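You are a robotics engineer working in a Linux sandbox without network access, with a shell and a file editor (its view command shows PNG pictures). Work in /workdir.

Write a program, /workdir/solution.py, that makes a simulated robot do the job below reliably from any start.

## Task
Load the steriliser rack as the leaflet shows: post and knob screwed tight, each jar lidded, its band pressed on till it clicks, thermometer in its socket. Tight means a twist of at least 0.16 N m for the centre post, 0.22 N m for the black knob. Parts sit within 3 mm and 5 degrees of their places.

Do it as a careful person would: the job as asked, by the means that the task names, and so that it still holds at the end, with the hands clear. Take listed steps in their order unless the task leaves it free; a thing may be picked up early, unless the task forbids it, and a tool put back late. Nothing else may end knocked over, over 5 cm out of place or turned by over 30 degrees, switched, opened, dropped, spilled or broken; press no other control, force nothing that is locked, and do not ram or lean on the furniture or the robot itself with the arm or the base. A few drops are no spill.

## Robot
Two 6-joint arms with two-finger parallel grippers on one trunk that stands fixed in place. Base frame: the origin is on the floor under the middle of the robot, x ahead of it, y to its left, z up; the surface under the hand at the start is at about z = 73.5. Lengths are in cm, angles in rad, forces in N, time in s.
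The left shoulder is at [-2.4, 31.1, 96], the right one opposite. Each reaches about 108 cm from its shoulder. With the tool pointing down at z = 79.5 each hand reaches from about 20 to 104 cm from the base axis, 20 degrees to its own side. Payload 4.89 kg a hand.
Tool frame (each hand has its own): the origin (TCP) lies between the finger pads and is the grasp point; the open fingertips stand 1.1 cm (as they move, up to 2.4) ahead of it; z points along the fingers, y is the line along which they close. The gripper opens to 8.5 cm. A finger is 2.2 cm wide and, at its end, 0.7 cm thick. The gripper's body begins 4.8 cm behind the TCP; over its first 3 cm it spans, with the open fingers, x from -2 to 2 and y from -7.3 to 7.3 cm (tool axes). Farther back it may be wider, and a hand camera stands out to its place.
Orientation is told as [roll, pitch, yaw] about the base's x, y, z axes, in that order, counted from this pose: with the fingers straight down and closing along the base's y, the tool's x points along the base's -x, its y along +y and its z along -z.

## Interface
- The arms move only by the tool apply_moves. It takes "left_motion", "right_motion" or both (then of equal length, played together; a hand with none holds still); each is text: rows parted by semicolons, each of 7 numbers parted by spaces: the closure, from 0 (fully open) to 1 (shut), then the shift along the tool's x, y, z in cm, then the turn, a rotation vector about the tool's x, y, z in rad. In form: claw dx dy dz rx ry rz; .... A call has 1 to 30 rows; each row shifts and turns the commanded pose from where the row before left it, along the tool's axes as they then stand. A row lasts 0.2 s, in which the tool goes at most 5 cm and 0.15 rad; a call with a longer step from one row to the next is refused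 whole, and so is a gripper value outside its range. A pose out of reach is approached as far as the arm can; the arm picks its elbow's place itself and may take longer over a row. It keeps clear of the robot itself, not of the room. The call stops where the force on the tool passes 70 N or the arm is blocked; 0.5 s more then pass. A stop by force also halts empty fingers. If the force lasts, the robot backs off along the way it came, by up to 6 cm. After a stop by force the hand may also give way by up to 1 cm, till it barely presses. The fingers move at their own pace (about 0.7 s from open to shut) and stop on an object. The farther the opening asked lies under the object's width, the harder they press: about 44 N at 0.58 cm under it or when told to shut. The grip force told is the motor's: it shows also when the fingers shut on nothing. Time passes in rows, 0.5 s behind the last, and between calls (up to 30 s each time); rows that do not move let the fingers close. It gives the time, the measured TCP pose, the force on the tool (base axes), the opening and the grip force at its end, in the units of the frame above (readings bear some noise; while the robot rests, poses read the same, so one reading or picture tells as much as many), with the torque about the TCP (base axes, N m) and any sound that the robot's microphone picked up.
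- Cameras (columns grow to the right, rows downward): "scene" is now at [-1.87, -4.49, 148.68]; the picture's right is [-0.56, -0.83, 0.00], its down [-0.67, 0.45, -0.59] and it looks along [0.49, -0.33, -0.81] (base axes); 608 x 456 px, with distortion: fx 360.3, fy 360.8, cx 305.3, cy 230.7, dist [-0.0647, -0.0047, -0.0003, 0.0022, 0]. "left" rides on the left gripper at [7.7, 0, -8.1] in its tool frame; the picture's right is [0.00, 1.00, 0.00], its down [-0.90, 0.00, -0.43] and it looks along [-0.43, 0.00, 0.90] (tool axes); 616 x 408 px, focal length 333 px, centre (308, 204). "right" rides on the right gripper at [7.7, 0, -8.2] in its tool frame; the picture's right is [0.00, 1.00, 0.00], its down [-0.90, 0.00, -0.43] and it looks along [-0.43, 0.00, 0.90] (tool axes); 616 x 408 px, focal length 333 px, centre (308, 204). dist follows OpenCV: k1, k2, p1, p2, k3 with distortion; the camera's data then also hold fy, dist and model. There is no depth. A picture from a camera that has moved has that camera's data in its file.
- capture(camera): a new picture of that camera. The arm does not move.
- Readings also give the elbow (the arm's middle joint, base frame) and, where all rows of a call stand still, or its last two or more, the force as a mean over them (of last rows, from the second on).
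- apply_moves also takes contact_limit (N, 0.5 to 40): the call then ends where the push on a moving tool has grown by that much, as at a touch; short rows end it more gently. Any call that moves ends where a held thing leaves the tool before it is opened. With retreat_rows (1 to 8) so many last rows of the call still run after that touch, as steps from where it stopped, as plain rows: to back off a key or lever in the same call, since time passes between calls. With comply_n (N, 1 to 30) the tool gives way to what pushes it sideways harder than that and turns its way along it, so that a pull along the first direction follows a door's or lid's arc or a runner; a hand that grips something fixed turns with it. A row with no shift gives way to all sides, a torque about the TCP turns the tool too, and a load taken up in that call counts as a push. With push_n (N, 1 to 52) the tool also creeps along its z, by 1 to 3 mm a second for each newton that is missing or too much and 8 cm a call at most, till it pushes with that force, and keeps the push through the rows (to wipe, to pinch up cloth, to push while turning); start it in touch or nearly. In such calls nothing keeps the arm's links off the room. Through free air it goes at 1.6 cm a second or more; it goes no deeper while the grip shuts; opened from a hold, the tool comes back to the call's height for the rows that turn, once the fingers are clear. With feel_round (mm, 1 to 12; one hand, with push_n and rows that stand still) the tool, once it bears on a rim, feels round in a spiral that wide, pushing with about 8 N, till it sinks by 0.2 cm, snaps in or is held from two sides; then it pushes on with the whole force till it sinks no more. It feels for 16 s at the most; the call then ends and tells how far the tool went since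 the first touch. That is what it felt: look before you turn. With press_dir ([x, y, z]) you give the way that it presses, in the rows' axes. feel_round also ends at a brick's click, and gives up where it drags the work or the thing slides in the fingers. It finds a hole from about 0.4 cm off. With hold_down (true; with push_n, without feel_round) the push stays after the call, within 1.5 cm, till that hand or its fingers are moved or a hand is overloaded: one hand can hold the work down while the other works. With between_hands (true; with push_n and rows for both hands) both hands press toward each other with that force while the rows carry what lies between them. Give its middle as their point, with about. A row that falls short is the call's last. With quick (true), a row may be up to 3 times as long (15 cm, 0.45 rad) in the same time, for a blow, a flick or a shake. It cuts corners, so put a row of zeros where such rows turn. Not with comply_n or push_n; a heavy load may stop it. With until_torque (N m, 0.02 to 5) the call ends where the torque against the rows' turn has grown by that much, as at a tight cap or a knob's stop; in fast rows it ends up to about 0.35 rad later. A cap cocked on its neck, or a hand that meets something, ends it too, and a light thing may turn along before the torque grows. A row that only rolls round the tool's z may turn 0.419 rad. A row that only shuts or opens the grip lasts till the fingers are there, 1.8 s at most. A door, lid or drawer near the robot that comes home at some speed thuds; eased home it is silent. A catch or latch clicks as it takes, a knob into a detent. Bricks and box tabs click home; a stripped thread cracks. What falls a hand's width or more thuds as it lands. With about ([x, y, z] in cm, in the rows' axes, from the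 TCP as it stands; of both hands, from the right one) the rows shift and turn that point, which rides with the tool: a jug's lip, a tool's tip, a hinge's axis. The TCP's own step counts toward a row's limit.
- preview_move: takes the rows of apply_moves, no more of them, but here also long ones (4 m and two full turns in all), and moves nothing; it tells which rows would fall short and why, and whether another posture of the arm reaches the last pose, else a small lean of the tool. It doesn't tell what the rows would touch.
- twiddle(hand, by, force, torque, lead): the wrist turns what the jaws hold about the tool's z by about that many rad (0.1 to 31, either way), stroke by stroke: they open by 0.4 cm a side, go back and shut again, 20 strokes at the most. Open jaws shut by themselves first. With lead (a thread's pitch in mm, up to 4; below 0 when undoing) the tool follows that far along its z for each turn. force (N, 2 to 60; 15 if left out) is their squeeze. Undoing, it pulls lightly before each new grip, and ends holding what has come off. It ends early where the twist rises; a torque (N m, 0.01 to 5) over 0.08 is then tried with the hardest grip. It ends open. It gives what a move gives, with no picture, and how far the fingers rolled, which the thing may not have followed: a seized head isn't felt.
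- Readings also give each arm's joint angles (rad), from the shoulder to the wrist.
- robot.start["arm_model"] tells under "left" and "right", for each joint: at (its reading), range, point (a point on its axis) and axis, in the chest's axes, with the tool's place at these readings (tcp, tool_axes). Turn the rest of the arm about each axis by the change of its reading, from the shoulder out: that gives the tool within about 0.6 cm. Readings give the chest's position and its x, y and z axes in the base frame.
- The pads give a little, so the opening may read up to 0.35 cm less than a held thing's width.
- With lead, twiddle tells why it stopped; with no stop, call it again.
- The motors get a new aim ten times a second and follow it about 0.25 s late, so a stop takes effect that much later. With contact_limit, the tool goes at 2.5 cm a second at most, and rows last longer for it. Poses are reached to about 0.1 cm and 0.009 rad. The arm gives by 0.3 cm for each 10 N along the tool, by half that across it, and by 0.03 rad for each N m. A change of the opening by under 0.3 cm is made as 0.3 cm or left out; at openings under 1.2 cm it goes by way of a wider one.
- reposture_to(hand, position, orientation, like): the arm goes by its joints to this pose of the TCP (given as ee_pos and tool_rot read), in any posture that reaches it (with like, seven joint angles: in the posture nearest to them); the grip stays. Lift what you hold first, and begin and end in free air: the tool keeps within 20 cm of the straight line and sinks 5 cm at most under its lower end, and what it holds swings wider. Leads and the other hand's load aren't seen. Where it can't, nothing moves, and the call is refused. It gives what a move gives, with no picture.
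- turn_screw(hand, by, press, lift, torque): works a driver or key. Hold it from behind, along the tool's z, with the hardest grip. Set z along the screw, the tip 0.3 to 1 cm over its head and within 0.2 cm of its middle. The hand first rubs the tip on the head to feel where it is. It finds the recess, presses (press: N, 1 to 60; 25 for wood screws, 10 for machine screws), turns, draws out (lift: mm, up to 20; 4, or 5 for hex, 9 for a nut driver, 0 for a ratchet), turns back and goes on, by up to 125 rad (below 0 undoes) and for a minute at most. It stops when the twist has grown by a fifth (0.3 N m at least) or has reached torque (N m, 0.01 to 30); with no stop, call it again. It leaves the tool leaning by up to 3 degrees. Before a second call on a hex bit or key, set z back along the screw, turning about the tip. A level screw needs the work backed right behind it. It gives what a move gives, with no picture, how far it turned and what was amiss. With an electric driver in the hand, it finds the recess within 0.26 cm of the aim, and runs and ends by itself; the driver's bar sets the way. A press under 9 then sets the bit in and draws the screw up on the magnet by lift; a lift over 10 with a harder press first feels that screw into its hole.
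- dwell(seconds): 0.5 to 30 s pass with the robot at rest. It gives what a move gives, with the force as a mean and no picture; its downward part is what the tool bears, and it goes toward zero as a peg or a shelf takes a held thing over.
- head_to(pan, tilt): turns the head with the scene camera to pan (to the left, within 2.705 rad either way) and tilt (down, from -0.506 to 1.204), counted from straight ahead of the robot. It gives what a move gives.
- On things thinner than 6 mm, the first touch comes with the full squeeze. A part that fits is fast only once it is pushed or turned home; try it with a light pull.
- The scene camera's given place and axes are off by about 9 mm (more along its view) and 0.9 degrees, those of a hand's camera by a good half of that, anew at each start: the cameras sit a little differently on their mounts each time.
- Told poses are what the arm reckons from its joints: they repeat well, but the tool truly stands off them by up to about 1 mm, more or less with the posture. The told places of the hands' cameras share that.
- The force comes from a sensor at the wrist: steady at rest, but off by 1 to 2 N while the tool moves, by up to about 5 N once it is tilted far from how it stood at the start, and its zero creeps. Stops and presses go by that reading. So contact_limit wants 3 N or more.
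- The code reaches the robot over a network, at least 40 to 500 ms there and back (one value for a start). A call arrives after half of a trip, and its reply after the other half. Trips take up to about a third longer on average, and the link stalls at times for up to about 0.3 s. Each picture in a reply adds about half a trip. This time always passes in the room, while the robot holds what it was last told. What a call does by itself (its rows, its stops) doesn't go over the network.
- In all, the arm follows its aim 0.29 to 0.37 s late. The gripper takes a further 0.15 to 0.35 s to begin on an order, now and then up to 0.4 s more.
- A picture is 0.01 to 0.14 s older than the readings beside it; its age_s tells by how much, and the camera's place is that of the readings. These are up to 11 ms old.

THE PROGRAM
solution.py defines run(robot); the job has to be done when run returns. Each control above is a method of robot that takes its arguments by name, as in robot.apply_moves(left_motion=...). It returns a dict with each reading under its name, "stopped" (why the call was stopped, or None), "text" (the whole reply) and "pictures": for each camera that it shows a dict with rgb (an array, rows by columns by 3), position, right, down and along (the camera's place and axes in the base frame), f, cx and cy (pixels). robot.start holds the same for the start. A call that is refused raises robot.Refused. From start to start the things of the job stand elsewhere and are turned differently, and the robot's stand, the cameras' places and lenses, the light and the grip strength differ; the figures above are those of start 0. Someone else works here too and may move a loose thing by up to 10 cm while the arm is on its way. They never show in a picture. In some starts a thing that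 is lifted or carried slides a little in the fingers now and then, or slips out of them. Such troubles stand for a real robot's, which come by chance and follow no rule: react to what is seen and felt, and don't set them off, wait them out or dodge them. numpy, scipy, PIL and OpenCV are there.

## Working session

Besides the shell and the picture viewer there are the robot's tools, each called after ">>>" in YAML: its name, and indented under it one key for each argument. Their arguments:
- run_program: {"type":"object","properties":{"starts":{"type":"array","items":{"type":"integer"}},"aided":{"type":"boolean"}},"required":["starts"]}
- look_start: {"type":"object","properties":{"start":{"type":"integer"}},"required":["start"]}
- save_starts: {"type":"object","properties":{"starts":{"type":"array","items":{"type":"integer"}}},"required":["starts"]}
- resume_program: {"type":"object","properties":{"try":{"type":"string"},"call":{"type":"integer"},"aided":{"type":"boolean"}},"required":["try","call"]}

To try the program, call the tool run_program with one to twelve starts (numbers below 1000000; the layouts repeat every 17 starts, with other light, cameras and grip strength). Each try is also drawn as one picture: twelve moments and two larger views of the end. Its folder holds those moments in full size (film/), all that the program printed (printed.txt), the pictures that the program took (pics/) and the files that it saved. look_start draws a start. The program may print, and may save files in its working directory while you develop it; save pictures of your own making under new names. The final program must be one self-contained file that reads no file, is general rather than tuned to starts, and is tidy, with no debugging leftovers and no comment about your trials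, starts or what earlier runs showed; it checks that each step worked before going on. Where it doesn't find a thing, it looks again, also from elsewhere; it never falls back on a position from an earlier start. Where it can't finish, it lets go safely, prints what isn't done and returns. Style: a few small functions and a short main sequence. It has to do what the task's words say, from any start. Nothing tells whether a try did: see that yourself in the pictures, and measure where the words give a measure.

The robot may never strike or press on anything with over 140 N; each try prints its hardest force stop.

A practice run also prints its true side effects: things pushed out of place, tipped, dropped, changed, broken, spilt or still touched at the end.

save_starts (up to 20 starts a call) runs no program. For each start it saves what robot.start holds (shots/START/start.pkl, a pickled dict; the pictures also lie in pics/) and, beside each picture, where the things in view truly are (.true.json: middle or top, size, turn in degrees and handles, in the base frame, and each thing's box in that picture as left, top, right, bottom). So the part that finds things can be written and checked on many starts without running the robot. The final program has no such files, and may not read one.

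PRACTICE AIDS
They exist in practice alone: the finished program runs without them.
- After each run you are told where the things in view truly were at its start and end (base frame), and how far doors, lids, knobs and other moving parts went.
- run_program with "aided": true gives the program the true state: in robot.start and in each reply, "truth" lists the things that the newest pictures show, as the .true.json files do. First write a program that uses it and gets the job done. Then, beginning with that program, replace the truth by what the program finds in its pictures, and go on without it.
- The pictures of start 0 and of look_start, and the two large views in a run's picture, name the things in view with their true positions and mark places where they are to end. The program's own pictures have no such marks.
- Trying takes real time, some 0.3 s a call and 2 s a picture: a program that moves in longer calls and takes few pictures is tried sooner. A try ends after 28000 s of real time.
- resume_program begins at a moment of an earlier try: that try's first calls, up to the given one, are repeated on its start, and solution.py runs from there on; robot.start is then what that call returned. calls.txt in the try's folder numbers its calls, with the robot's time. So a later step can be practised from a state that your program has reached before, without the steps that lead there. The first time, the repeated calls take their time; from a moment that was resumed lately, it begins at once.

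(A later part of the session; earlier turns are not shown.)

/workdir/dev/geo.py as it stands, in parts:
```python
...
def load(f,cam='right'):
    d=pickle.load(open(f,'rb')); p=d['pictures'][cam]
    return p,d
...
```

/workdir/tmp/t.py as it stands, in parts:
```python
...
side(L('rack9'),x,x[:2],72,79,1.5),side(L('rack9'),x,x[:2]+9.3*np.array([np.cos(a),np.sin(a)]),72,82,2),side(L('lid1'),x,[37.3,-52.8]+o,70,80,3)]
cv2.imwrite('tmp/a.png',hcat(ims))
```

>>> run_program:
  starts: [1,2,3,4,5,6,7,8,9,11,12,13]
  aided: true

```text
start 1: the program ran to its end; ended at 122 s after 74 calls; force stops 0; side effects: none; picture: runs/007_start1/film.png
truly, at the start (base frame, cm): steriliser rack middle [67.9, -44.9, 76.3], turned 178.0 degrees; jar of cherries middle [52.1, -29.5, 77.2], turned -171.0 degrees; jar of cherries middle [40.6, -23.6, 77.2], turned 53.0 degrees; jar of cherries middle [52.6, -13.1, 77.2], turned -36.0 degrees; jar of cherries middle [42.7, -9.0, 77.2], turned -50.0 degrees; jar of cherries middle [65.2, -29.0, 77.2], turned -98.0 degrees; glass lid middle [72.4, -93.2, 75.0], turned -95.0 degrees; glass lid middle [64.2, -79.9, 75.0], turned -39.0 degrees; glass lid middle [43.0, -93.0, 75.0], turned 127.0 degrees; glass lid middle [43.0, -76.9, 75.0], turned 24.0 degrees; glass lid middle [52.9, -82.4, 75.0], turned 2.0 degrees; blue hold-down star middle [70.0, -12.1, 74.8], turned -54.0 degrees; dial thermometer middle [56.5, -74.1, 74.6], turned 57.0 degrees; brass band middle [37.1, -56.1, 74.3], turned -165.0 degrees; brass band middle [62.4, -61.1, 74.3], turned 96.0 degrees; brass band middle [49.0, -39.1, 74.3], turned 177.0 degrees
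truly, at the end (base frame, cm): steriliser rack middle [67.9, -44.9, 76.3], turned 178.0 degrees; jar of cherries middle [52.1, -29.5, 77.2], turned -171.0 degrees; jar of cherries middle [40.6, -23.6, 77.2], turned 53.0 degrees; jar of cherries middle [52.6, -13.1, 77.2], turned -36.0 degrees; jar of cherries middle [42.7, -9.0, 77.2], turned -50.0 degrees; jar of cherries middle [65.2, -29.0, 77.2], turned -98.0 degrees; glass lid middle [43.0, -93.0, 75.0], turned 127.0 degrees; blue hold-down star middle [70.0, -12.1, 74.8], turned -54.0 degrees; centre post middle [74.3, -70.2, 80.9], turned -87.0 degrees; brass band middle [62.4, -61.1, 74.3], turned 96.0 degrees; brass band middle [49.0, -39.1, 74.3], turned 177.0 degrees; brass band middle [53.6, 7.5, 74.3], turned 65.0 degrees; black knob middle [70.7, -58.9, 74.6], turned 176.0 degrees; leaflet middle [91.1, -22.0, 86.8], turned -90.0 degrees
missing black knob
[]

start 2: the program ran to its end; ended at 118 s after 83 calls; force stops 0; side effects: none; picture: runs/007_start2/film.png
truly, at the start (base frame, cm): steriliser rack middle [58.6, -51.0, 76.3], turned -90.0 degrees; jar of cherries middle [42.5, -42.0, 77.2], turned 115.0 degrees; jar of cherries middle [39.7, -32.3, 77.2], turned 2.0 degrees; jar of cherries middle [43.7, -22.4, 77.2], turned -98.0 degrees; jar of cherries middle [37.5, -11.5, 77.2], turned 77.0 degrees; jar of cherries middle [71.5, -34.1, 77.2], turned -96.0 degrees; glass lid middle [41.8, -57.1, 75.0], turned -6.0 degrees; glass lid middle [70.2, -93.7, 75.0], turned -134.0 degrees; glass lid middle [40.7, -66.2, 75.0], turned 58.0 degrees; glass lid middle [38.9, -78.5, 75.0], turned 78.0 degrees; glass lid middle [47.7, -103.9, 75.0], turned -90.0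 degrees; blue hold-down star middle [61.4, -16.9, 74.8], turned -46.0 degrees; dial thermometer middle [45.1, -71.5, 74.6], turned -32.0 degrees; centre post middle [67.2, -75.8, 80.9], turned -90.0 degrees; brass band middle [67.0, -67.6, 74.3], turned -148.0 degrees; brass band middle [55.0, -80.0, 74.3], turned -74.0 degrees
truly, at the end (base frame, cm): steriliser rack middle [58.6, -51.0, 76.3], turned -90.0 degrees; jar of cherries middle [42.5, -42.0, 77.2], turned 115.0 degrees; jar of cherries middle [39.7, -32.3, 77.2], turned 2.0 degrees; jar of cherries middle [43.7, -22.4, 77.2], turned -98.0 degrees; jar of cherries middle [37.5, -11.5, 77.2], turned 77.0 degrees; jar of cherries middle [71.5, -34.1, 77.2], turned -96.0 degrees; glass lid middle [38.9, -78.5, 75.0], turned 78.0 degrees; glass lid middle [47.7, -103.9, 75.0], turned -90.0 degrees; blue hold-down star middle [61.4, -16.9, 74.8], turned -46.0 degrees; dial thermometer middle [45.1, -71.5, 74.6], turned -32.0 degrees; brass band middle [67.0, -67.6, 74.3], turned -148.0 degrees; brass band middle [57.6, -93.0, 74.3], turned -175.0 degrees; brass band middle [36.4, -90.9, 74.3], turned 166.0 degrees; brass band middle [70.5, 2.0, 74.3], turned -141.0 degrees; leaflet middle [86.1, -27.0, 86.8], turned -90.0 degrees
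[('black knob', [68.0, -78.6, 75.8], [3.4, 3.4, 2.3], 0)]

start 3: the program ran to its end; ended at 115 s after 83 calls; force stops 0; side effects: none; picture: runs/007_start3/film.png
truly, at the start (base frame, cm): steriliser rack middle [55.2, -39.5, 76.3], turned -90.0 degrees; jar of cherries middle [35.8, -46.3, 77.2], turned -13.0 degrees; jar of cherries middle [45.9, -13.1, 77.2], turned -113.0 degrees; jar of cherries middle [38.5, -28.2, 77.2], turned 180.0 degrees; jar of cherries middle [32.5, -19.5, 77.2], turned 107.0 degrees; jar of cherries middle [56.5, -23.5, 77.2], turned -94.0 degrees; glass lid middle [36.7, -71.5, 75.0], turned -173.0 degrees; glass lid middle [55.7, -90.0, 75.0], turned -112.0 degrees; glass lid middle [64.5, -56.6, 75.0], turned 9.0 degrees; glass lid middle [39.0, -57.6, 75.0], turned -143.0 degrees; blue hold-down star middle [60.0, -7.1, 74.8], turned -54.0 degrees; dial thermometer middle [46.9, -81.2, 74.6], turned -131.0 degrees; centre post middle [62.7, -65.6, 80.9], turned -88.0 degrees; brass band middle [56.6, -56.3, 74.3], turned -100.0 degrees; brass band middle [65.6, -88.8, 74.3], turned 70.0 degrees; brass band middle [47.1, -73.9, 74.3], turned -92.0 degrees
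truly, at the end (base frame, cm): steriliser rack middle [55.2, -39.5, 76.3], turned -90.0 degrees; jar of cherries middle [35.8, -46.3, 77.2], turned -13.0 degrees; jar of cherries middle [45.9, -13.1, 77.2], turned -113.0 degrees; jar of cherries middle [38.5, -28.2, 77.2], turned 180.0 degrees; jar of cherries middle [32.5, -19.5, 77.2], turned 107.0 degrees; jar of cherries middle [56.5, -23.5, 77.2], turned -94.0 degrees; glass lid middle [36.7, -71.5, 75.0], turned -173.0 degrees; glass lid middle [64.5, -56.6, 75.0], turned 9.0 degrees; glass lid middle [39.0, -57.6, 75.0], turned -143.0 degrees; glass lid middle [24.5, -77.8, 75.0], turned -143.0 degrees; blue hold-down star middle [60.0, -7.1, 74.8], turned -54.0 degrees; dial thermometer middle [46.9, -81.2, 74.6], turned -131.0 degrees; brass band middle [56.6, -56.3, 74.3], turned -100.0 degrees; brass band middle [47.1, -73.9, 74.3], turned -92.0 degrees; brass band middle [42.6, -1.4, 74.3], turned 149.0 degrees
[('black knob', [67.3, -72.7, 74.6], [3.4, 3.4, 2.3], 0)]

start 4: the program ran to its end; ended at 116 s after 74 calls; force stops 0; side effects: none; picture: runs/007_start4/film.png
truly, at the start (base frame, cm): steriliser rack middle [53.6, -41.0, 76.3], turned -90.0 degrees; jar of cherries middle [31.3, -25.4, 77.2], turned 80.0 degrees; jar of cherries middle [46.1, -15.1, 77.2], turned -110.0 degrees; jar of cherries middle [25.8, -3.4, 77.2], turned 158.0 degrees; jar of cherries middle [39.0, 7.4, 77.2], turned 73.0 degrees; jar of cherries middle [49.8, -23.9, 77.2], turned -83.0 degrees; glass lid middle [34.7, -65.7, 75.0], turned -103.0 degrees; glass lid middle [63.9, -60.5, 75.0], turned -89.0 degrees; glass lid middle [25.5, -88.6, 75.0], turned -80.0 degrees; glass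 lid middle [45.6, -69.9, 75.0], turned 125.0 degrees; glass lid middle [39.0, -90.9, 75.0], turned -164.0 degrees; blue hold-down star middle [60.0, -7.1, 74.8], turned -54.0 degrees; dial thermometer middle [52.2, -65.3, 74.6], turned -167.0 degrees; centre post middle [62.4, -68.3, 80.9], turned -83.0 degrees; brass band middle [37.3, -45.4, 74.3], turned 173.0 degrees; brass band middle [31.4, -75.8, 74.3], turned 176.0 degrees
truly, at the end (base frame, cm): steriliser rack middle [53.6, -41.0, 76.3], turned -90.0 degrees; jar of cherries middle [31.3, -25.4, 77.2], turned 80.0 degrees; jar of cherries middle [46.1, -15.1, 77.2], turned -110.0 degrees; jar of cherries middle [25.8, -3.4, 77.2], turned 158.0 degrees; jar of cherries middle [39.0, 7.4, 77.2], turned 73.0 degrees; jar of cherries middle [49.8, -23.9, 77.2], turned -83.0 degrees; glass lid middle [34.7, -65.7, 75.0], turned -103.0 degrees; glass lid middle [63.9, -60.5, 75.0], turned -89.0 degrees; glass lid middle [45.6, -69.9, 75.0], turned 125.0 degrees; blue hold-down star middle [60.0, -7.1, 74.8], turned -54.0 degrees; dial thermometer middle [52.2, -65.3, 74.6], turned -167.0 degrees; centre post middle [62.4, -68.3, 80.9], turned -83.0 degrees; brass band middle [37.3, -45.4, 74.3], turned 173.0 degrees; brass band middle [31.4, -75.8, 74.3], turned 176.0 degrees; brass band middle [56.0, -58.4, 74.3], turned 149.0 degrees; brass band middle [58.9, -87.1, 74.3], turned 117.0 degrees
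missing black knob
[]

start 5: the program ran to its end; ended at 108 s after 83 calls; force stops 0; side effects: none; picture: runs/007_start5/film.png
truly, at the start (base frame, cm): steriliser rack middle [51.7, -46.8, 76.3], turned 3.0 degrees; jar of cherries middle [49.1, -30.6, 77.2], turned -75.0 degrees; jar of cherries middle [39.5, -17.8, 77.2], turned -175.0 degrees; jar of cherries middle [70.0, -32.8, 77.2], turned 179.0 degrees; jar of cherries middle [29.8, -0.8, 77.2], turned 125.0 degrees; jar of cherries middle [59.8, -30.5, 77.2], turned -90.0 degrees; glass lid middle [49.5, -83.2, 75.0], turned 114.0 degrees; glass lid middle [59.0, -98.5, 75.0], turned 146.0 degrees; glass lid middle [70.0, -93.5, 75.0], turned -164.0 degrees; glass lid middle [49.4, -91.1, 75.0], turned 18.0 degrees; glass lid middle [29.4, -82.6, 75.0], turned 143.0 degrees; blue hold-down star middle [61.0, -10.8, 74.8], turned -57.0 degrees; dial thermometer middle [66.4, -79.9, 75.1], turned 75.0 degrees; centre post middle [67.2, -70.8, 80.9], turned -90.0 degrees; brass band middle [32.2, -69.5, 74.3], turned 27.0 degrees; brass band middle [62.1, -62.5, 74.3], turned -98.0 degrees
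truly, at the end (base frame, cm): steriliser rack middle [51.7, -46.8, 76.3], turned 3.0 degrees; jar of cherries middle [49.1, -30.6, 77.2], turned -75.0 degrees; jar of cherries middle [39.5, -17.8, 77.2], turned -175.0 degrees; jar of cherries middle [70.0, -32.8, 77.2], turned 179.0 degrees; jar of cherries middle [29.8, -0.8, 77.2], turned 125.0 degrees; jar of cherries middle [59.8, -30.5, 77.2], turned -90.0 degrees; glass lid middle [49.5, -83.2, 75.0], turned 114.0 degrees; glass lid middle [59.0, -98.5, 75.0], turned 146.0 degrees; glass lid middle [70.0, -93.5, 75.0], turned -164.0 degrees; blue hold-down star middle [61.0, -10.8, 74.8], turned -57.0 degrees; dial thermometer middle [66.4, -79.9, 75.1], turned 75.0 degrees; centre post middle [67.2, -70.8, 80.9], turned -90.0 degrees; brass band middle [32.2, -69.5, 74.3], turned 27.0 degrees; brass band middle [62.1, -62.5, 74.3], turned -98.0 degrees; brass band middle [47.0, -63.6, 74.3], turned 174.0 degrees; brass band middle [53.3, -73.5, 74.3], turned -121.0 degrees
[('black knob', [72.8, -65.5, 74.6], [3.4, 3.4, 2.3], 0)]

start 6: the program ran to its end; ended at 108 s after 74 calls; force stops 0; side effects: none; picture: runs/007_start6/film.png
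truly, at the start (base frame, cm): steriliser rack middle [58.6, -46.0, 76.3], turned -90.0 degrees; jar of cherries middle [41.9, -33.6, 77.2], turned -147.0 degrees; jar of cherries middle [43.0, -23.7, 77.2], turned -52.0 degrees; jar of cherries middle [47.5, -10.7, 77.2], turned 157.0 degrees; jar of cherries middle [36.8, -2.5, 77.2], turned 36.0 degrees; jar of cherries middle [67.4, -28.8, 77.2], turned 12.0 degrees; glass lid middle [51.3, -93.5, 75.0], turned -178.0 degrees; glass lid middle [50.9, -82.9, 75.0], turned -80.0 degrees; glass lid middle [58.7, -85.8, 75.0], turned 90.0 degrees; glass lid middle [53.0, -101.1, 75.0], turned -79.0 degrees; blue hold-down star middle [64.7, -12.1, 74.8], turned -52.0 degrees; dial thermometer middle [44.6, -58.5, 74.6], turned -31.0 degrees; centre post middle [69.3, -72.3, 80.9], turned -89.0 degrees; brass band middle [46.2, -74.4, 74.3], turned 108.0 degrees; brass band middle [64.1, -62.4, 74.3], turned 62.0 degrees; brass band middle [57.0, -74.1, 74.3], turned -132.0 degrees
truly, at the end (base frame, cm): steriliser rack middle [58.6, -46.0, 76.3], turned -90.0 degrees; jar of cherries middle [41.9, -33.6, 77.2], turned -147.0 degrees; jar of cherries middle [43.0, -23.7, 77.2], turned -52.0 degrees; jar of cherries middle [47.5, -10.7, 77.2], turned 157.0 degrees; jar of cherries middle [36.8, -2.5, 77.2], turned 36.0 degrees; jar of cherries middle [67.4, -28.8, 77.2], turned 12.0 degrees; glass lid middle [51.3, -93.5, 75.0], turned -178.0 degrees; glass lid middle [53.0, -101.1, 75.0], turned -79.0 degrees; glass lid middle [30.4, -92.3, 75.0], turned -4.0 degrees; blue hold-down star middle [64.7, -12.1, 74.8], turned -52.0 degrees; brass band middle [64.1, -62.4, 74.3], turned 62.0 degrees; brass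 band middle [48.7, 7.2, 74.3], turned 43.0 degrees; leaflet middle [86.1, -22.0, 86.8], turned -90.0 degrees
missing black knob
[]

start 7: the program ran to its end; ended at 106 s after 83 calls; force stops 0; side effects: none; picture: runs/007_start7/film.png
truly, at the start (base frame, cm): steriliser rack middle [53.8, -40.8, 76.3], turned -89.0 degrees; jar of cherries middle [51.5, -24.5, 77.2], turned 123.0 degrees; jar of cherries middle [34.1, -5.4, 77.2], turned -125.0 degrees; jar of cherries middle [44.4, -3.0, 77.2], turned -76.0 degrees; jar of cherries middle [28.9, 5.4, 77.2], turned -61.0 degrees; jar of cherries middle [36.2, -22.1, 77.2], turned -110.0 degrees; glass lid middle [34.3, -42.6, 75.0], turned 13.0 degrees; glass lid middle [28.6, -66.4, 75.0], turned 94.0 degrees; glass lid middle [46.2, -82.7, 75.0], turned 65.0 degrees; glass lid middle [39.7, -64.6, 75.0], turned 35.0 degrees; glass lid middle [47.3, -93.5, 75.0], turned -124.0 degrees; blue hold-down star middle [60.0, -7.1, 74.8], turned -54.0 degrees; dial thermometer middle [36.0, -59.7, 74.6], turned -7.0 degrees; centre post middle [56.9, -68.3, 80.9], turned -103.0 degrees; brass band middle [28.7, -77.1, 74.3], turned -101.0 degrees; brass band middle [47.9, -59.5, 74.3], turned 8.0 degrees
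truly, at the end (base frame, cm): steriliser rack middle [53.8, -40.8, 76.3], turned -89.0 degrees; jar of cherries middle [51.5, -24.5, 77.2], turned 123.0 degrees; jar of cherries middle [34.1, -5.4, 77.2], turned -125.0 degrees; jar of cherries middle [44.4, -3.0, 77.2], turned -76.0 degrees; jar of cherries middle [28.9, 5.4, 77.2], turned -61.0 degrees; jar of cherries middle [36.2, -22.1, 77.2], turned -110.0 degrees; glass lid middle [34.3, -42.6, 75.0], turned 13.0 degrees; glass lid middle [28.6, -66.4, 75.0], turned 94.0 degrees; glass lid middle [46.2, -82.7, 75.0], turned 65.0 degrees; glass lid middle [39.7, -64.6, 75.0], turned 35.0 degrees; blue hold-down star middle [60.0, -7.1, 74.8], turned -54.0 degrees; dial thermometer middle [36.0, -59.7, 74.6], turned -7.0 degrees; brass band middle [28.7, -77.1, 74.3], turned -101.0 degrees; brass band middle [47.9, -59.5, 74.3], turned 8.0 degrees; brass band middle [31.3, -86.0, 74.3], turned -9.0 degrees; brass band middle [48.6, 11.2, 74.3], turned 150.0 degrees
[('black knob', [65.0, -58.2, 74.6], [3.4, 3.4, 2.3], 0)]

start 8: the program ran to its end; ended at 121 s after 83 calls; force stops 0; side effects: none; picture: runs/007_start8/film.png
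truly, at the start (base frame, cm): steriliser rack middle [53.6, -41.0, 76.3], turned -90.0 degrees; jar of cherries middle [36.6, -21.8, 77.2], turned -106.0 degrees; jar of cherries middle [45.8, -4.0, 77.2], turned -145.0 degrees; jar of cherries middle [51.7, -24.0, 77.2], turned -143.0 degrees; jar of cherries middle [45.9, 6.6, 77.2], turned -31.0 degrees; jar of cherries middle [63.5, -21.9, 77.2], turned 31.0 degrees; glass lid middle [33.9, -36.7, 75.0], turned -8.0 degrees; glass lid middle [28.2, -58.5, 75.0], turned -160.0 degrees; glass lid middle [42.4, -96.0, 75.0], turned -152.0 degrees; glass lid middle [66.2, -56.1, 75.0], turned -87.0 degrees; glass lid middle [47.7, -74.1, 75.0], turned 163.0 degrees; blue hold-down star middle [60.7, -5.6, 74.8], turned -93.0 degrees; dial thermometer middle [63.8, -79.6, 74.6], turned 1.0 degrees; centre post middle [65.3, -65.3, 80.9], turned -118.0 degrees; brass band middle [48.8, -58.1, 74.3], turned -94.0 degrees; brass band middle [65.2, -94.4, 74.3], turned 91.0 degrees
truly, at the end (base frame, cm): steriliser rack middle [53.6, -41.0, 76.3], turned -90.0 degrees; jar of cherries middle [36.6, -21.8, 77.2], turned -106.0 degrees; jar of cherries middle [45.8, -4.0, 77.2], turned -145.0 degrees; jar of cherries middle [51.7, -24.0, 77.2], turned -143.0 degrees; jar of cherries middle [45.9, 6.6, 77.2], turned -31.0 degrees; jar of cherries middle [63.5, -21.9, 77.2], turned 31.0 degrees; glass lid middle [33.9, -36.7, 75.0], turned -8.0 degrees; glass lid middle [66.2, -56.1, 75.0], turned -87.0 degrees; blue hold-down star middle [60.7, -5.6, 74.8], turned -93.0 degrees; brass band middle [48.8, -58.1, 74.3], turned -94.0 degrees; brass band middle [62.8, 9.4, 74.3], turned 135.0 degrees; black knob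 middle [38.2, -53.7, 74.6], turned -163.0 degrees; leaflet middle [81.1, -17.0, 86.8], turned -90.0 degrees
[('black knob', [38.2, -53.7, 74.6], [3.4, 3.4, 2.3], 0)]

start 9: the program ran to its end; ended at 122 s after 74 calls; force stops 0; side effects: none; picture: runs/007_start9/film.png
truly, at the start (base frame, cm): steriliser rack middle [63.6, -46.0, 76.3], turned -90.0 degrees; jar of cherries middle [46.9, -12.8, 77.2], turned -100.0 degrees; jar of cherries middle [55.6, -17.8, 77.2], turned -103.0 degrees; jar of cherries middle [61.4, -29.3, 77.2], turned -138.0 degrees; jar of cherries middle [41.1, 6.8, 77.2], turned -150.0 degrees; jar of cherries middle [72.7, -29.9, 77.2], turned 174.0 degrees; glass lid middle [44.2, -33.9, 75.0], turned -149.0 degrees; glass lid middle [45.6, -43.8, 75.0], turned 91.0 degrees; glass lid middle [61.1, -62.8, 75.0], turned -36.0 degrees; glass lid middle [47.6, -94.5, 75.0], turned 36.0 degrees; glass lid middle [59.1, -94.4, 75.0], turned 161.0 degrees; blue hold-down star middle [70.0, -12.1, 74.8], turned -54.0 degrees; dial thermometer middle [77.7, -51.7, 74.6], turned 151.0 degrees; centre post middle [72.0, -71.4, 80.9], turned -99.0 degrees; brass band middle [73.1, -62.6, 74.3], turned -138.0 degrees; brass band middle [56.1, -71.8, 74.3], turned -169.0 degrees
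truly, at the end (base frame, cm): steriliser rack middle [63.6, -46.0, 76.3], turned -90.0 degrees; jar of cherries middle [46.9, -12.8, 77.2], turned -100.0 degrees; jar of cherries middle [55.6, -17.8, 77.2], turned -103.0 degrees; jar of cherries middle [61.4, -29.3, 77.2], turned -138.0 degrees; jar of cherries middle [41.1, 6.8, 77.2], turned -150.0 degrees; jar of cherries middle [72.7, -29.9, 77.2], turned 174.0 degrees; glass lid middle [44.2, -33.9, 75.0], turned -149.0 degrees; glass lid middle [45.6, -43.8, 75.0], turned 91.0 degrees; glass lid middle [61.1, -62.8, 75.0], turned -36.0 degrees; blue hold-down star middle [70.0, -12.1, 74.8], turned -54.0 degrees; dial thermometer middle [77.7, -51.7, 74.6], turned 151.0 degrees; centre post middle [72.0, -71.4, 80.9], turned -99.0 degrees; brass band middle [73.1, -62.6, 74.3], turned -138.0 degrees; brass band middle [56.1, -71.8, 74.3], turned -169.0 degrees; brass band middle [44.6, -60.1, 74.3], turned 171.0 degrees; brass band middle [57.4, 6.0, 74.3], turned 158.0 degrees
missing black knob
[]

start 11: the program ran to its end; ended at 97 s after 83 calls; force stops 0; side effects: none; picture: runs/007_start11/film.png
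truly, at the start (base frame, cm): steriliser rack middle [56.3, -43.6, 76.3], turned -87.0 degrees; jar of cherries middle [33.0, -26.2, 77.2], turned -160.0 degrees; jar of cherries middle [43.2, -8.5, 77.2], turned -69.0 degrees; jar of cherries middle [59.1, -21.0, 77.2], turned 6.0 degrees; jar of cherries middle [27.6, -0.8, 77.2], turned 109.0 degrees; jar of cherries middle [51.4, -28.0, 77.2], turned 179.0 degrees; glass lid middle [31.4, -50.0, 75.0], turned 54.0 degrees; glass lid middle [40.0, -54.2, 75.0], turned -66.0 degrees; glass lid middle [44.0, -73.2, 75.0], turned -92.0 degrees; glass lid middle [45.5, -81.4, 75.0], turned -94.0 degrees; glass lid middle [56.5, -93.2, 75.0], turned 77.0 degrees; blue hold-down star middle [58.7, -3.9, 74.8], turned -77.0 degrees; dial thermometer middle [55.8, -81.2, 74.6], turned -127.0 degrees; centre post middle [62.2, -65.8, 80.9], turned -90.0 degrees; brass band middle [51.0, -62.6, 74.3], turned 170.0 degrees; brass band middle [55.5, -73.2, 74.3], turned 71.0 degrees
truly, at the end (base frame, cm): steriliser rack middle [56.3, -43.6, 76.3], turned -87.0 degrees; jar of cherries middle [33.0, -26.2, 77.2], turned -160.0 degrees; jar of cherries middle [43.2, -8.5, 77.2], turned -69.0 degrees; jar of cherries middle [59.1, -21.0, 77.2], turned 6.0 degrees; jar of cherries middle [27.6, -0.8, 77.2], turned 109.0 degrees; jar of cherries middle [51.4, -28.0, 77.2], turned 179.0 degrees; glass lid middle [31.4, -50.0, 75.0], turned 54.0 degrees; glass lid middle [40.0, -54.2, 75.0], turned -66.0 degrees; glass lid middle [45.5, -81.4, 75.0], turned -94.0 degrees; blue hold-down star middle [58.7, -3.9, 74.8], turned -77.0 degrees; centre post middle [62.2, -65.8, 80.9], turned -90.0 degrees; brass band middle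 [51.0, -62.6, 74.3], turned 170.0 degrees; brass band middle [35.5, -84.9, 74.3], turned -135.0 degrees; brass band middle [33.1, -62.8, 74.3], turned -19.0 degrees; brass band middle [43.2, 3.9, 74.3], turned -81.0 degrees
[('black knob', [67.0, -69.2, 74.6], [3.4, 3.4, 2.3], 0)]

start 12: the program ran to its end; ended at 97 s after 74 calls; force stops 0; side effects: none; picture: runs/007_start12/film.png
truly, at the start (base frame, cm): steriliser rack middle [55.7, -40.2, 76.3], turned -89.0 degrees; jar of cherries middle [46.1, -24.0, 77.2], turned -78.0 degrees; jar of cherries middle [40.7, -15.0, 77.2], turned -157.0 degrees; jar of cherries middle [40.4, -5.0, 77.2], turned -120.0 degrees; jar of cherries middle [39.4, 8.9, 77.2], turned -147.0 degrees; jar of cherries middle [60.7, -23.9, 77.2], turned -111.0 degrees; glass lid middle [38.1, -29.2, 75.0], turned 100.0 degrees; glass lid middle [35.6, -41.9, 75.0], turned 163.0 degrees; glass lid middle [48.0, -77.0, 75.0], turned 71.0 degrees; glass lid middle [55.6, -85.2, 75.0], turned 72.0 degrees; glass lid middle [24.5, -80.0, 75.0], turned 115.0 degrees; blue hold-down star middle [58.4, -4.2, 74.8], turned -62.0 degrees; dial thermometer middle [65.4, -70.9, 75.3], turned -91.0 degrees; centre post middle [61.2, -66.9, 80.9], turned -75.0 degrees; brass band middle [42.6, -60.6, 74.3], turned -73.0 degrees; brass band middle [53.5, -57.8, 74.3], turned 12.0 degrees
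truly, at the end (base frame, cm): steriliser rack middle [55.7, -40.2, 76.3], turned -89.0 degrees; jar of cherries middle [46.1, -24.0, 77.2], turned -78.0 degrees; jar of cherries middle [40.7, -15.0, 77.2], turned -157.0 degrees; jar of cherries middle [40.4, -5.0, 77.2], turned -120.0 degrees; jar of cherries middle [39.4, 8.9, 77.2], turned -147.0 degrees; jar of cherries middle [60.7, -23.9, 77.2], turned -111.0 degrees; glass lid middle [38.1, -29.2, 75.0], turned 100.0 degrees; glass lid middle [35.6, -41.9, 75.0], turned 163.0 degrees; glass lid middle [24.5, -80.0, 75.0], turned 115.0 degrees; blue hold-down star middle [58.4, -4.2, 74.8], turned -62.0 degrees; dial thermometer middle [65.4, -70.9, 75.3], turned -91.0 degrees; centre post middle [61.2, -66.9, 80.9], turned -75.0 degrees; brass band middle [42.6, -60.6, 74.3], turned -73.0 degrees; brass band middle [53.5, -57.8, 74.3], turned 12.0 degrees; brass band middle [63.2, 13.0, 74.3], turned 141.0 degrees; black knob middle [65.8, -55.4, 74.6], turned -150.0 degrees
missing black knob
[]

start 13: the program ran to its end; ended at 96 s after 74 calls; force stops 0; side effects: none; picture: runs/007_start13/film.png
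truly, at the start (base frame, cm): steriliser rack middle [59.4, -48.0, 76.3], turned -92.0 degrees; jar of cherries middle [47.1, -21.2, 77.2], turned 120.0 degrees; jar of cherries middle [35.7, -19.2, 77.2], turned 41.0 degrees; jar of cherries middle [47.6, -11.6, 77.2], turned -79.0 degrees; jar of cherries middle [39.0, -2.7, 77.2], turned 166.0 degrees; jar of cherries middle [65.1, -30.1, 77.2], turned -137.0 degrees; glass lid middle [43.4, -58.9, 75.0], turned 2.0 degrees; glass lid middle [31.2, -80.3, 75.0], turned -41.0 degrees; glass lid middle [45.7, -67.6, 75.0], turned -180.0 degrees; glass lid middle [34.3, -64.0, 75.0], turned -139.0 degrees; glass lid middle [57.1, -69.0, 75.0], turned -121.0 degrees; blue hold-down star middle [64.9, -11.9, 74.8], turned -53.0 degrees; dial thermometer middle [53.4, -81.5, 74.6], turned -99.0 degrees; centre post middle [71.0, -71.1, 80.9], turned -101.0 degrees; brass band middle [41.7, -39.2, 74.3], turned 14.0 degrees; brass band middle [71.7, -88.9, 74.3], turned -5.0 degrees
truly, at the end (base frame, cm): steriliser rack middle [59.4, -48.0, 76.3], turned -92.0 degrees; jar of cherries middle [47.1, -21.2, 77.2], turned 120.0 degrees; jar of cherries middle [35.7, -19.2, 77.2], turned 41.0 degrees; jar of cherries middle [47.6, -11.6, 77.2], turned -79.0 degrees; jar of cherries middle [39.0, -2.7, 77.2], turned 166.0 degrees; jar of cherries middle [65.1, -30.1, 77.2], turned -137.0 degrees; glass lid middle [43.4, -58.9, 75.0], turned 2.0 degrees; glass lid middle [31.2, -80.3, 75.0], turned -41.0 degrees; glass lid middle [45.7, -67.6, 75.0], turned -180.0 degrees; glass lid middle [34.3, -64.0, 75.0], turned -139.0 degrees; glass lid middle [57.1, -69.0, 75.0], turned -121.0 degrees; blue hold-down star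 middle [64.9, -11.9, 74.8], turned -53.0 degrees; dial thermometer middle [53.4, -81.5, 74.6], turned -99.0 degrees; centre post middle [71.0, -71.1, 80.9], turned -101.0 degrees; brass band middle [41.7, -39.2, 74.3], turned 14.0 degrees; brass band middle [61.1, -99.5, 74.3], turned -62.0 degrees
missing black knob
[]
```

>>> run_program:
  starts: [14,15,16]
  aided: true

```text
start 14: the program ran to its end; ended at 118 s after 74 calls; force stops 0; side effects: none; picture: runs/008_start14/film.png
truly, at the start (base frame, cm): steriliser rack middle [53.6, -46.0, 76.3], turned -90.0 degrees; jar of cherries middle [35.3, -51.1, 77.2], turned -116.0 degrees; jar of cherries middle [34.0, -12.1, 77.2], turned -113.0 degrees; jar of cherries middle [34.8, -40.3, 77.2], turned 72.0 degrees; jar of cherries middle [49.0, 6.6, 77.2], turned 78.0 degrees; jar of cherries middle [56.3, -28.5, 77.2], turned 15.0 degrees; glass lid middle [36.3, -62.3, 75.0], turned -72.0 degrees; glass lid middle [41.3, -70.4, 75.0], turned -111.0 degrees; glass lid middle [44.5, -83.6, 75.0], turned 104.0 degrees; glass lid middle [63.7, -91.5, 75.0], turned -94.0 degrees; glass lid middle [54.4, -94.5, 75.0], turned -65.0 degrees; blue hold-down star middle [55.0, -10.3, 74.8], turned -176.0 degrees; dial thermometer middle [58.6, -63.7, 74.6], turned 168.0 degrees; centre post middle [63.4, -69.6, 80.9], turned -87.0 degrees; brass band middle [49.9, -62.0, 74.3], turned -138.0 degrees; brass band middle [53.7, -71.6, 74.3], turned -82.0 degrees
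truly, at the end (base frame, cm): steriliser rack middle [53.6, -46.0, 76.3], turned -90.0 degrees; jar of cherries middle [35.3, -51.1, 77.2], turned -116.0 degrees; jar of cherries middle [34.0, -12.1, 77.2], turned -113.0 degrees; jar of cherries middle [34.8, -40.3, 77.2], turned 72.0 degrees; jar of cherries middle [49.0, 6.6, 77.2], turned 78.0 degrees; jar of cherries middle [56.3, -28.5, 77.2], turned 15.0 degrees; glass lid middle [36.3, -62.3, 75.0], turned -72.0 degrees; glass lid middle [41.3, -70.4, 75.0], turned -111.0 degrees; blue hold-down star middle [55.0, -10.3, 74.8], turned -176.0 degrees; dial thermometer middle [58.6, -63.7, 74.6], turned 168.0 degrees; brass band middle [49.9, -62.0, 74.3], turned -138.0 degrees; brass band middle [53.7, -71.6, 74.3], turned -82.0 degrees; brass band middle [26.9, -2.9, 74.3], turned -106.0 degrees; black knob middle [35.8, -77.7, 74.6], turned 139.0 degrees
missing black knob
[]

start 15: the program ran to its end; ended at 107 s after 74 calls; force stops 0; side effects: none; picture: runs/008_start15/film.png
truly, at the start (base frame, cm): steriliser rack middle [57.3, -40.5, 76.3], turned -82.0 degrees; jar of cherries middle [36.8, -54.5, 77.2], turned 178.0 degrees; jar of cherries middle [41.1, -22.6, 77.2], turned -112.0 degrees; jar of cherries middle [66.6, 10.6, 77.2], turned 106.0 degrees; jar of cherries middle [57.6, 15.5, 77.2], turned 81.0 degrees; jar of cherries middle [32.2, -3.6, 77.2], turned -158.0 degrees; glass lid middle [61.5, -58.5, 75.0], turned -10.0 degrees; glass lid middle [26.5, -56.1, 75.0], turned -176.0 degrees; glass lid middle [64.3, -87.2, 75.0], turned -151.0 degrees; glass lid middle [46.9, -77.8, 75.0], turned 87.0 degrees; glass lid middle [49.2, -85.1, 75.0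], turned 99.0 degrees; blue hold-down star middle [58.4, -7.5, 74.8], turned -52.0 degrees; dial thermometer middle [66.5, -69.1, 75.3], turned -46.0 degrees; centre post middle [62.0, -66.8, 80.9], turned -92.0 degrees; brass band middle [51.7, -59.1, 74.3], turned -97.0 degrees; brass band middle [50.1, -94.9, 74.3], turned 59.0 degrees
truly, at the end (base frame, cm): steriliser rack middle [57.3, -40.5, 76.3], turned -82.0 degrees; jar of cherries middle [36.8, -54.5, 77.2], turned 178.0 degrees; jar of cherries middle [41.1, -22.6, 77.2], turned -112.0 degrees; jar of cherries middle [66.6, 10.6, 77.2], turned 106.0 degrees; jar of cherries middle [57.6, 15.5, 77.2], turned 81.0 degrees; jar of cherries middle [32.2, -3.6, 77.2], turned -158.0 degrees; glass lid middle [61.5, -58.5, 75.0], turned -10.0 degrees; glass lid middle [26.5, -56.1, 75.0], turned -176.0 degrees; glass lid middle [46.9, -77.8, 75.0], turned 87.0 degrees; glass lid middle [49.2, -85.1, 75.0], turned 99.0 degrees; blue hold-down star middle [58.4, -7.5, 74.8], turned -52.0 degrees; centre post middle [62.0, -66.8, 80.9], turned -92.0 degrees; brass band middle [51.7, -59.1, 74.3], turned -97.0 degrees; brass band middle [50.1, -94.9, 74.3], turned 59.0 degrees; brass band middle [39.2, -66.5, 74.3], turned -125.0 degrees; brass band middle [28.6, -71.4, 74.3], turned -3.0 degrees
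missing black knob
[]

start 16: the program ran to its end; ended at 129 s after 83 calls; force stops 0; side effects: none; picture: runs/008_start16/film.png
truly, at the start (base frame, cm): steriliser rack middle [53.6, -51.0, 76.3], turned -90.0 degrees; jar of cherries middle [45.1, -32.1, 77.2], turned -94.0 degrees; jar of cherries middle [36.1, -28.2, 77.2], turned -19.0 degrees; jar of cherries middle [31.4, -43.0, 77.2], turned -113.0 degrees; jar of cherries middle [41.0, -1.8, 77.2], turned -96.0 degrees; jar of cherries middle [55.2, -28.8, 77.2], turned -61.0 degrees; glass lid middle [36.9, -53.9, 75.0], turned -149.0 degrees; glass lid middle [48.7, -96.4, 75.0], turned -105.0 degrees; glass lid middle [44.0, -69.6, 75.0], turned -11.0 degrees; glass lid middle [61.5, -94.4, 75.0], turned 111.0 degrees; glass lid middle [50.5, -105.7, 75.0], turned 55.0 degrees; blue hold-down star middle [55.2, -11.5, 74.8], turned 87.0 degrees; dial thermometer middle [60.1, -97.0, 75.4], turned -1.0 degrees; centre post middle [63.7, -75.7, 80.9], turned -82.0 degrees; brass band middle [54.0, -67.3, 74.3], turned -48.0 degrees; brass band middle [53.9, -76.2, 74.3], turned -90.0 degrees
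truly, at the end (base frame, cm): steriliser rack middle [53.6, -51.0, 76.3], turned -90.0 degrees; jar of cherries middle [45.1, -32.1, 77.2], turned -94.0 degrees; jar of cherries middle [36.1, -28.2, 77.2], turned -19.0 degrees; jar of cherries middle [31.4, -43.0, 77.2], turned -113.0 degrees; jar of cherries middle [41.0, -1.8, 77.2], turned -96.0 degrees; jar of cherries middle [55.2, -28.8, 77.2], turned -61.0 degrees; glass lid middle [36.9, -53.9, 75.0], turned -149.0 degrees; glass lid middle [48.7, -96.4, 75.0], turned -105.0 degrees; glass lid middle [44.0, -69.6, 75.0], turned -11.0 degrees; blue hold-down star middle [55.2, -11.5, 74.8], turned 87.0 degrees; dial thermometer middle [60.1, -97.0, 75.4], turned -1.0 degrees; centre post middle [63.7, -75.7, 80.9], turned -82.0 degrees; brass band middle [54.0, -67.3, 74.3], turned -48.0 degrees; brass band middle [53.9, -76.2, 74.3], turned -90.0 degrees; brass band middle [47.0, -85.9, 74.3], turned -24.0 degrees; brass band middle [32.5, -72.1, 74.3], turned 45.0 degrees
[('black knob', [62.4, -68.4, 74.6], [3.4, 3.4, 2.3], 0)]
```

```bash
cd /workdir && mkdir -p data && for s in 0 10; do ln -sfn ../runs/006_start$s data/$s; done; for s in 1 2 3 4 5 6 7 8 9 11 12 13; do ln -sfn ../runs/007_start$s data/$s; done; for s in 14 15 16; do ln -sfn ../runs/008_start$s data/$s; done
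python3 - <<'E'
import sys; sys.path.insert(0,'dev')
from geo import *
import json
ims=[]
for s in range(17):
    p,d=load(f'data/{s}/thermometer1.pkl' if s in (5,8,9,12,15,16,14,7) else f'data/{s}/post1.pkl')
    im=p['rgb'][40:340,108:508,::-1].copy(); cv2.putText(im,str(s),(5,25),0,0.9,(255,255,255),2)
    if s not in (0,10): ims.append(im)
cv2.imwrite('tmp/a.png',np.vstack([np.hstack(ims[i:i+5]) for i in (0,5,10)]))
E
```

```text
(no output)
```

View /workdir/tmp/a.png

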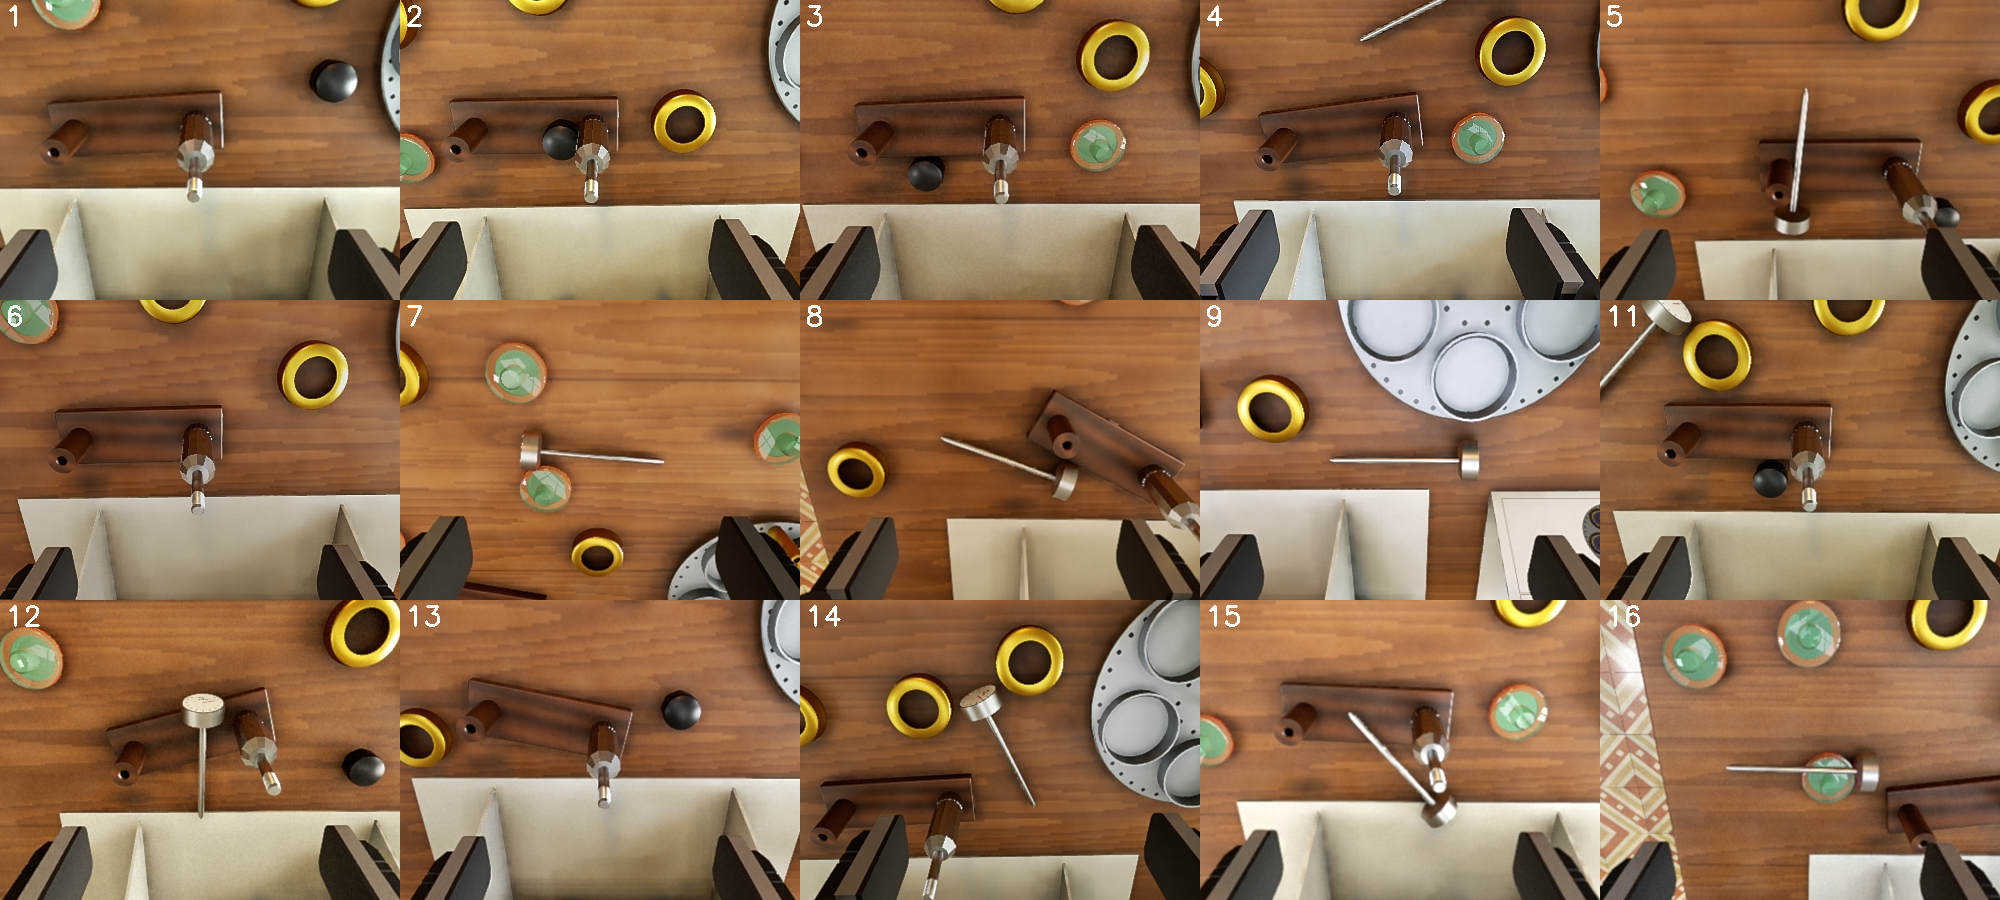

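```bash
cd /workdir
cat > dev/lib1.py <<'E'
import numpy as np, cv2, pickle, json
from scipy.spatial.transform import Rotation as Rot
DOWN = np.diag([-1.0, 1.0, -1.0])
def rpy(r,p,y): return Rot.from_euler('xyz',[r,p,y]).as_matrix() @ DOWN
STD=('clock','left_','right_','chest','head pan','left joints','right joints')
class Arm:
    def __init__(s, robot, h='right'):
        s.r=robot; s.h=h; s.last=dict(robot.start); s.g=1-s.last[h+'_width']/8.53
        if s.last[h+'_grasp_force']>5: s.g=1.0
        s.sync()
    def sync(s): s.p=s.pos(); s.R=s.rot()
    def pos(s): return np.array(s.last[s.h+'_ee_pos'],float)
    def rot(s): return rpy(*s.last[s.h+'_tool_rot'])
    def upd(s,res,tag=''):
        s.last.update(res); h=s.h
        extra=[l for l in res['text'].split('\n') if not l.startswith(STD)]
        print(tag,res[h+'_ee_pos'],res[h+'_tool_rot'],'F',res[h+'_ft_force'],'T',res[h+'_torque'],'w',res[h+'_width'],res[h+'_grasp_force'],'t',res['clock'],extra or '')
        return res
    def send(s,rows,tag='',**kw):
        for i in range(0,len(rows),30):
            txt='; '.join(' '.join('%.5f'%v for v in r) for r in rows[i:i+30])
            res=s.upd(s.r.apply_moves(**{s.h+'_motion':txt},**kw),tag)
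            if res['stopped']: break
        if res['stopped'] or kw or np.linalg.norm(s.pos()-s.p)>0.6: s.sync()
        return res
    def move(s,p,R=None,step=4.8,ang=0.145,tag='mv',**kw):
        p=np.array(p,float); R=s.R if R is None else R
        rv=Rot.from_matrix(s.R.T@R).as_rotvec()
        n=max(1,int(np.ceil(max(np.linalg.norm(p-s.p)/step,np.linalg.norm(rv)/ang))))
        rows=[[s.g,*((s.R@Rot.from_rotvec(rv*i/n).as_matrix()).T@(p-s.p)/n),*(rv/n)] for i in range(n)]
        s.p,s.R=p,R
        return s.send(rows,tag,**kw)
    def by(s,d,**kw): return s.move(s.p+d,**kw)
    def grip(s,w):
        s.g=float(np.clip(1-w/8.53,0,1)); return s.send([[s.g,0,0,0,0,0,0]],'grip')
    def still(s,n,tag='still',**kw): return s.send([[s.g,0,0,0,0,0,0]]*n,tag,**kw)
    def snap(s,name,cam=None):
        cam=cam or s.h
        res=s.r.capture(camera=cam); pic=res['pictures'][cam]
        cv2.imwrite(name+'.png',pic['rgb'][:,:,::-1])
        pickle.dump({**s.last,**res},open(name+'.pkl','wb'))
        s.truth=res.get('truth',[])
        return pic
    def tell(s,*names):
        print([(t['name'],t['centre'],t['yaw'],t['tilt']) for t in s.truth if any(n in t['name'] for n in names)])
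def campose(target,dist,yaw,pitch):
    R=rpy(0,pitch,yaw)
    along=R@np.array([-0.43,0,0.9028])
    return np.array(target,float)-along*dist-R@np.array([7.7,0,-8.15]),R
E
cat dev/lib1.py > solution.py; cat >> solution.py <<'E'
def run(robot):
    a=Arm(robot); l=Arm(robot,'left')
    p,R=campose([54.4,-42.4,79],42,-1.1,-0.75); l.move(p+[0,0,10],R); l.move(p,R)
    post=np.array([62.2-.12,-65.8+.12]); rack=np.array([54.42,-42.45])
    a.move([*post,96],rpy(0,0,0.6)); a.grip(5); a.snap('p0')
    a.move([*post,88]); a.move([*post,82.3],contact_limit=8); a.snap('p1'); a.grip(0); a.still(3); a.snap('p2')
    a.by([0,0,3],step=0.5); a.still(3); a.snap('p3'); a.tell('post')
    a.by([0,0,5]); a.move([*rack,90],rpy(0,0,0)); a.move([*rack,84.5]); a.still(3); a.snap('p4'); a.tell('post','rack'); a.snap('l4','left')
    a.by([0,0,-3],step=0.2,contact_limit=5); a.still(3); a.snap('p5'); a.tell('post','rack')
    a.still(5,push_n=8,feel_round=4); a.snap('p6'); a.tell('post','rack'); a.snap('l6','left')
    for i in range(3):
        a.upd(robot.twiddle(hand='right',by=20,lead=1.25,torque=0.22,force=25),'tw'); a.sync(); a.snap('p7%d'%i); a.tell('post','rack')
    a.snap('l7','left')
E
```

```text
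(no output)
```

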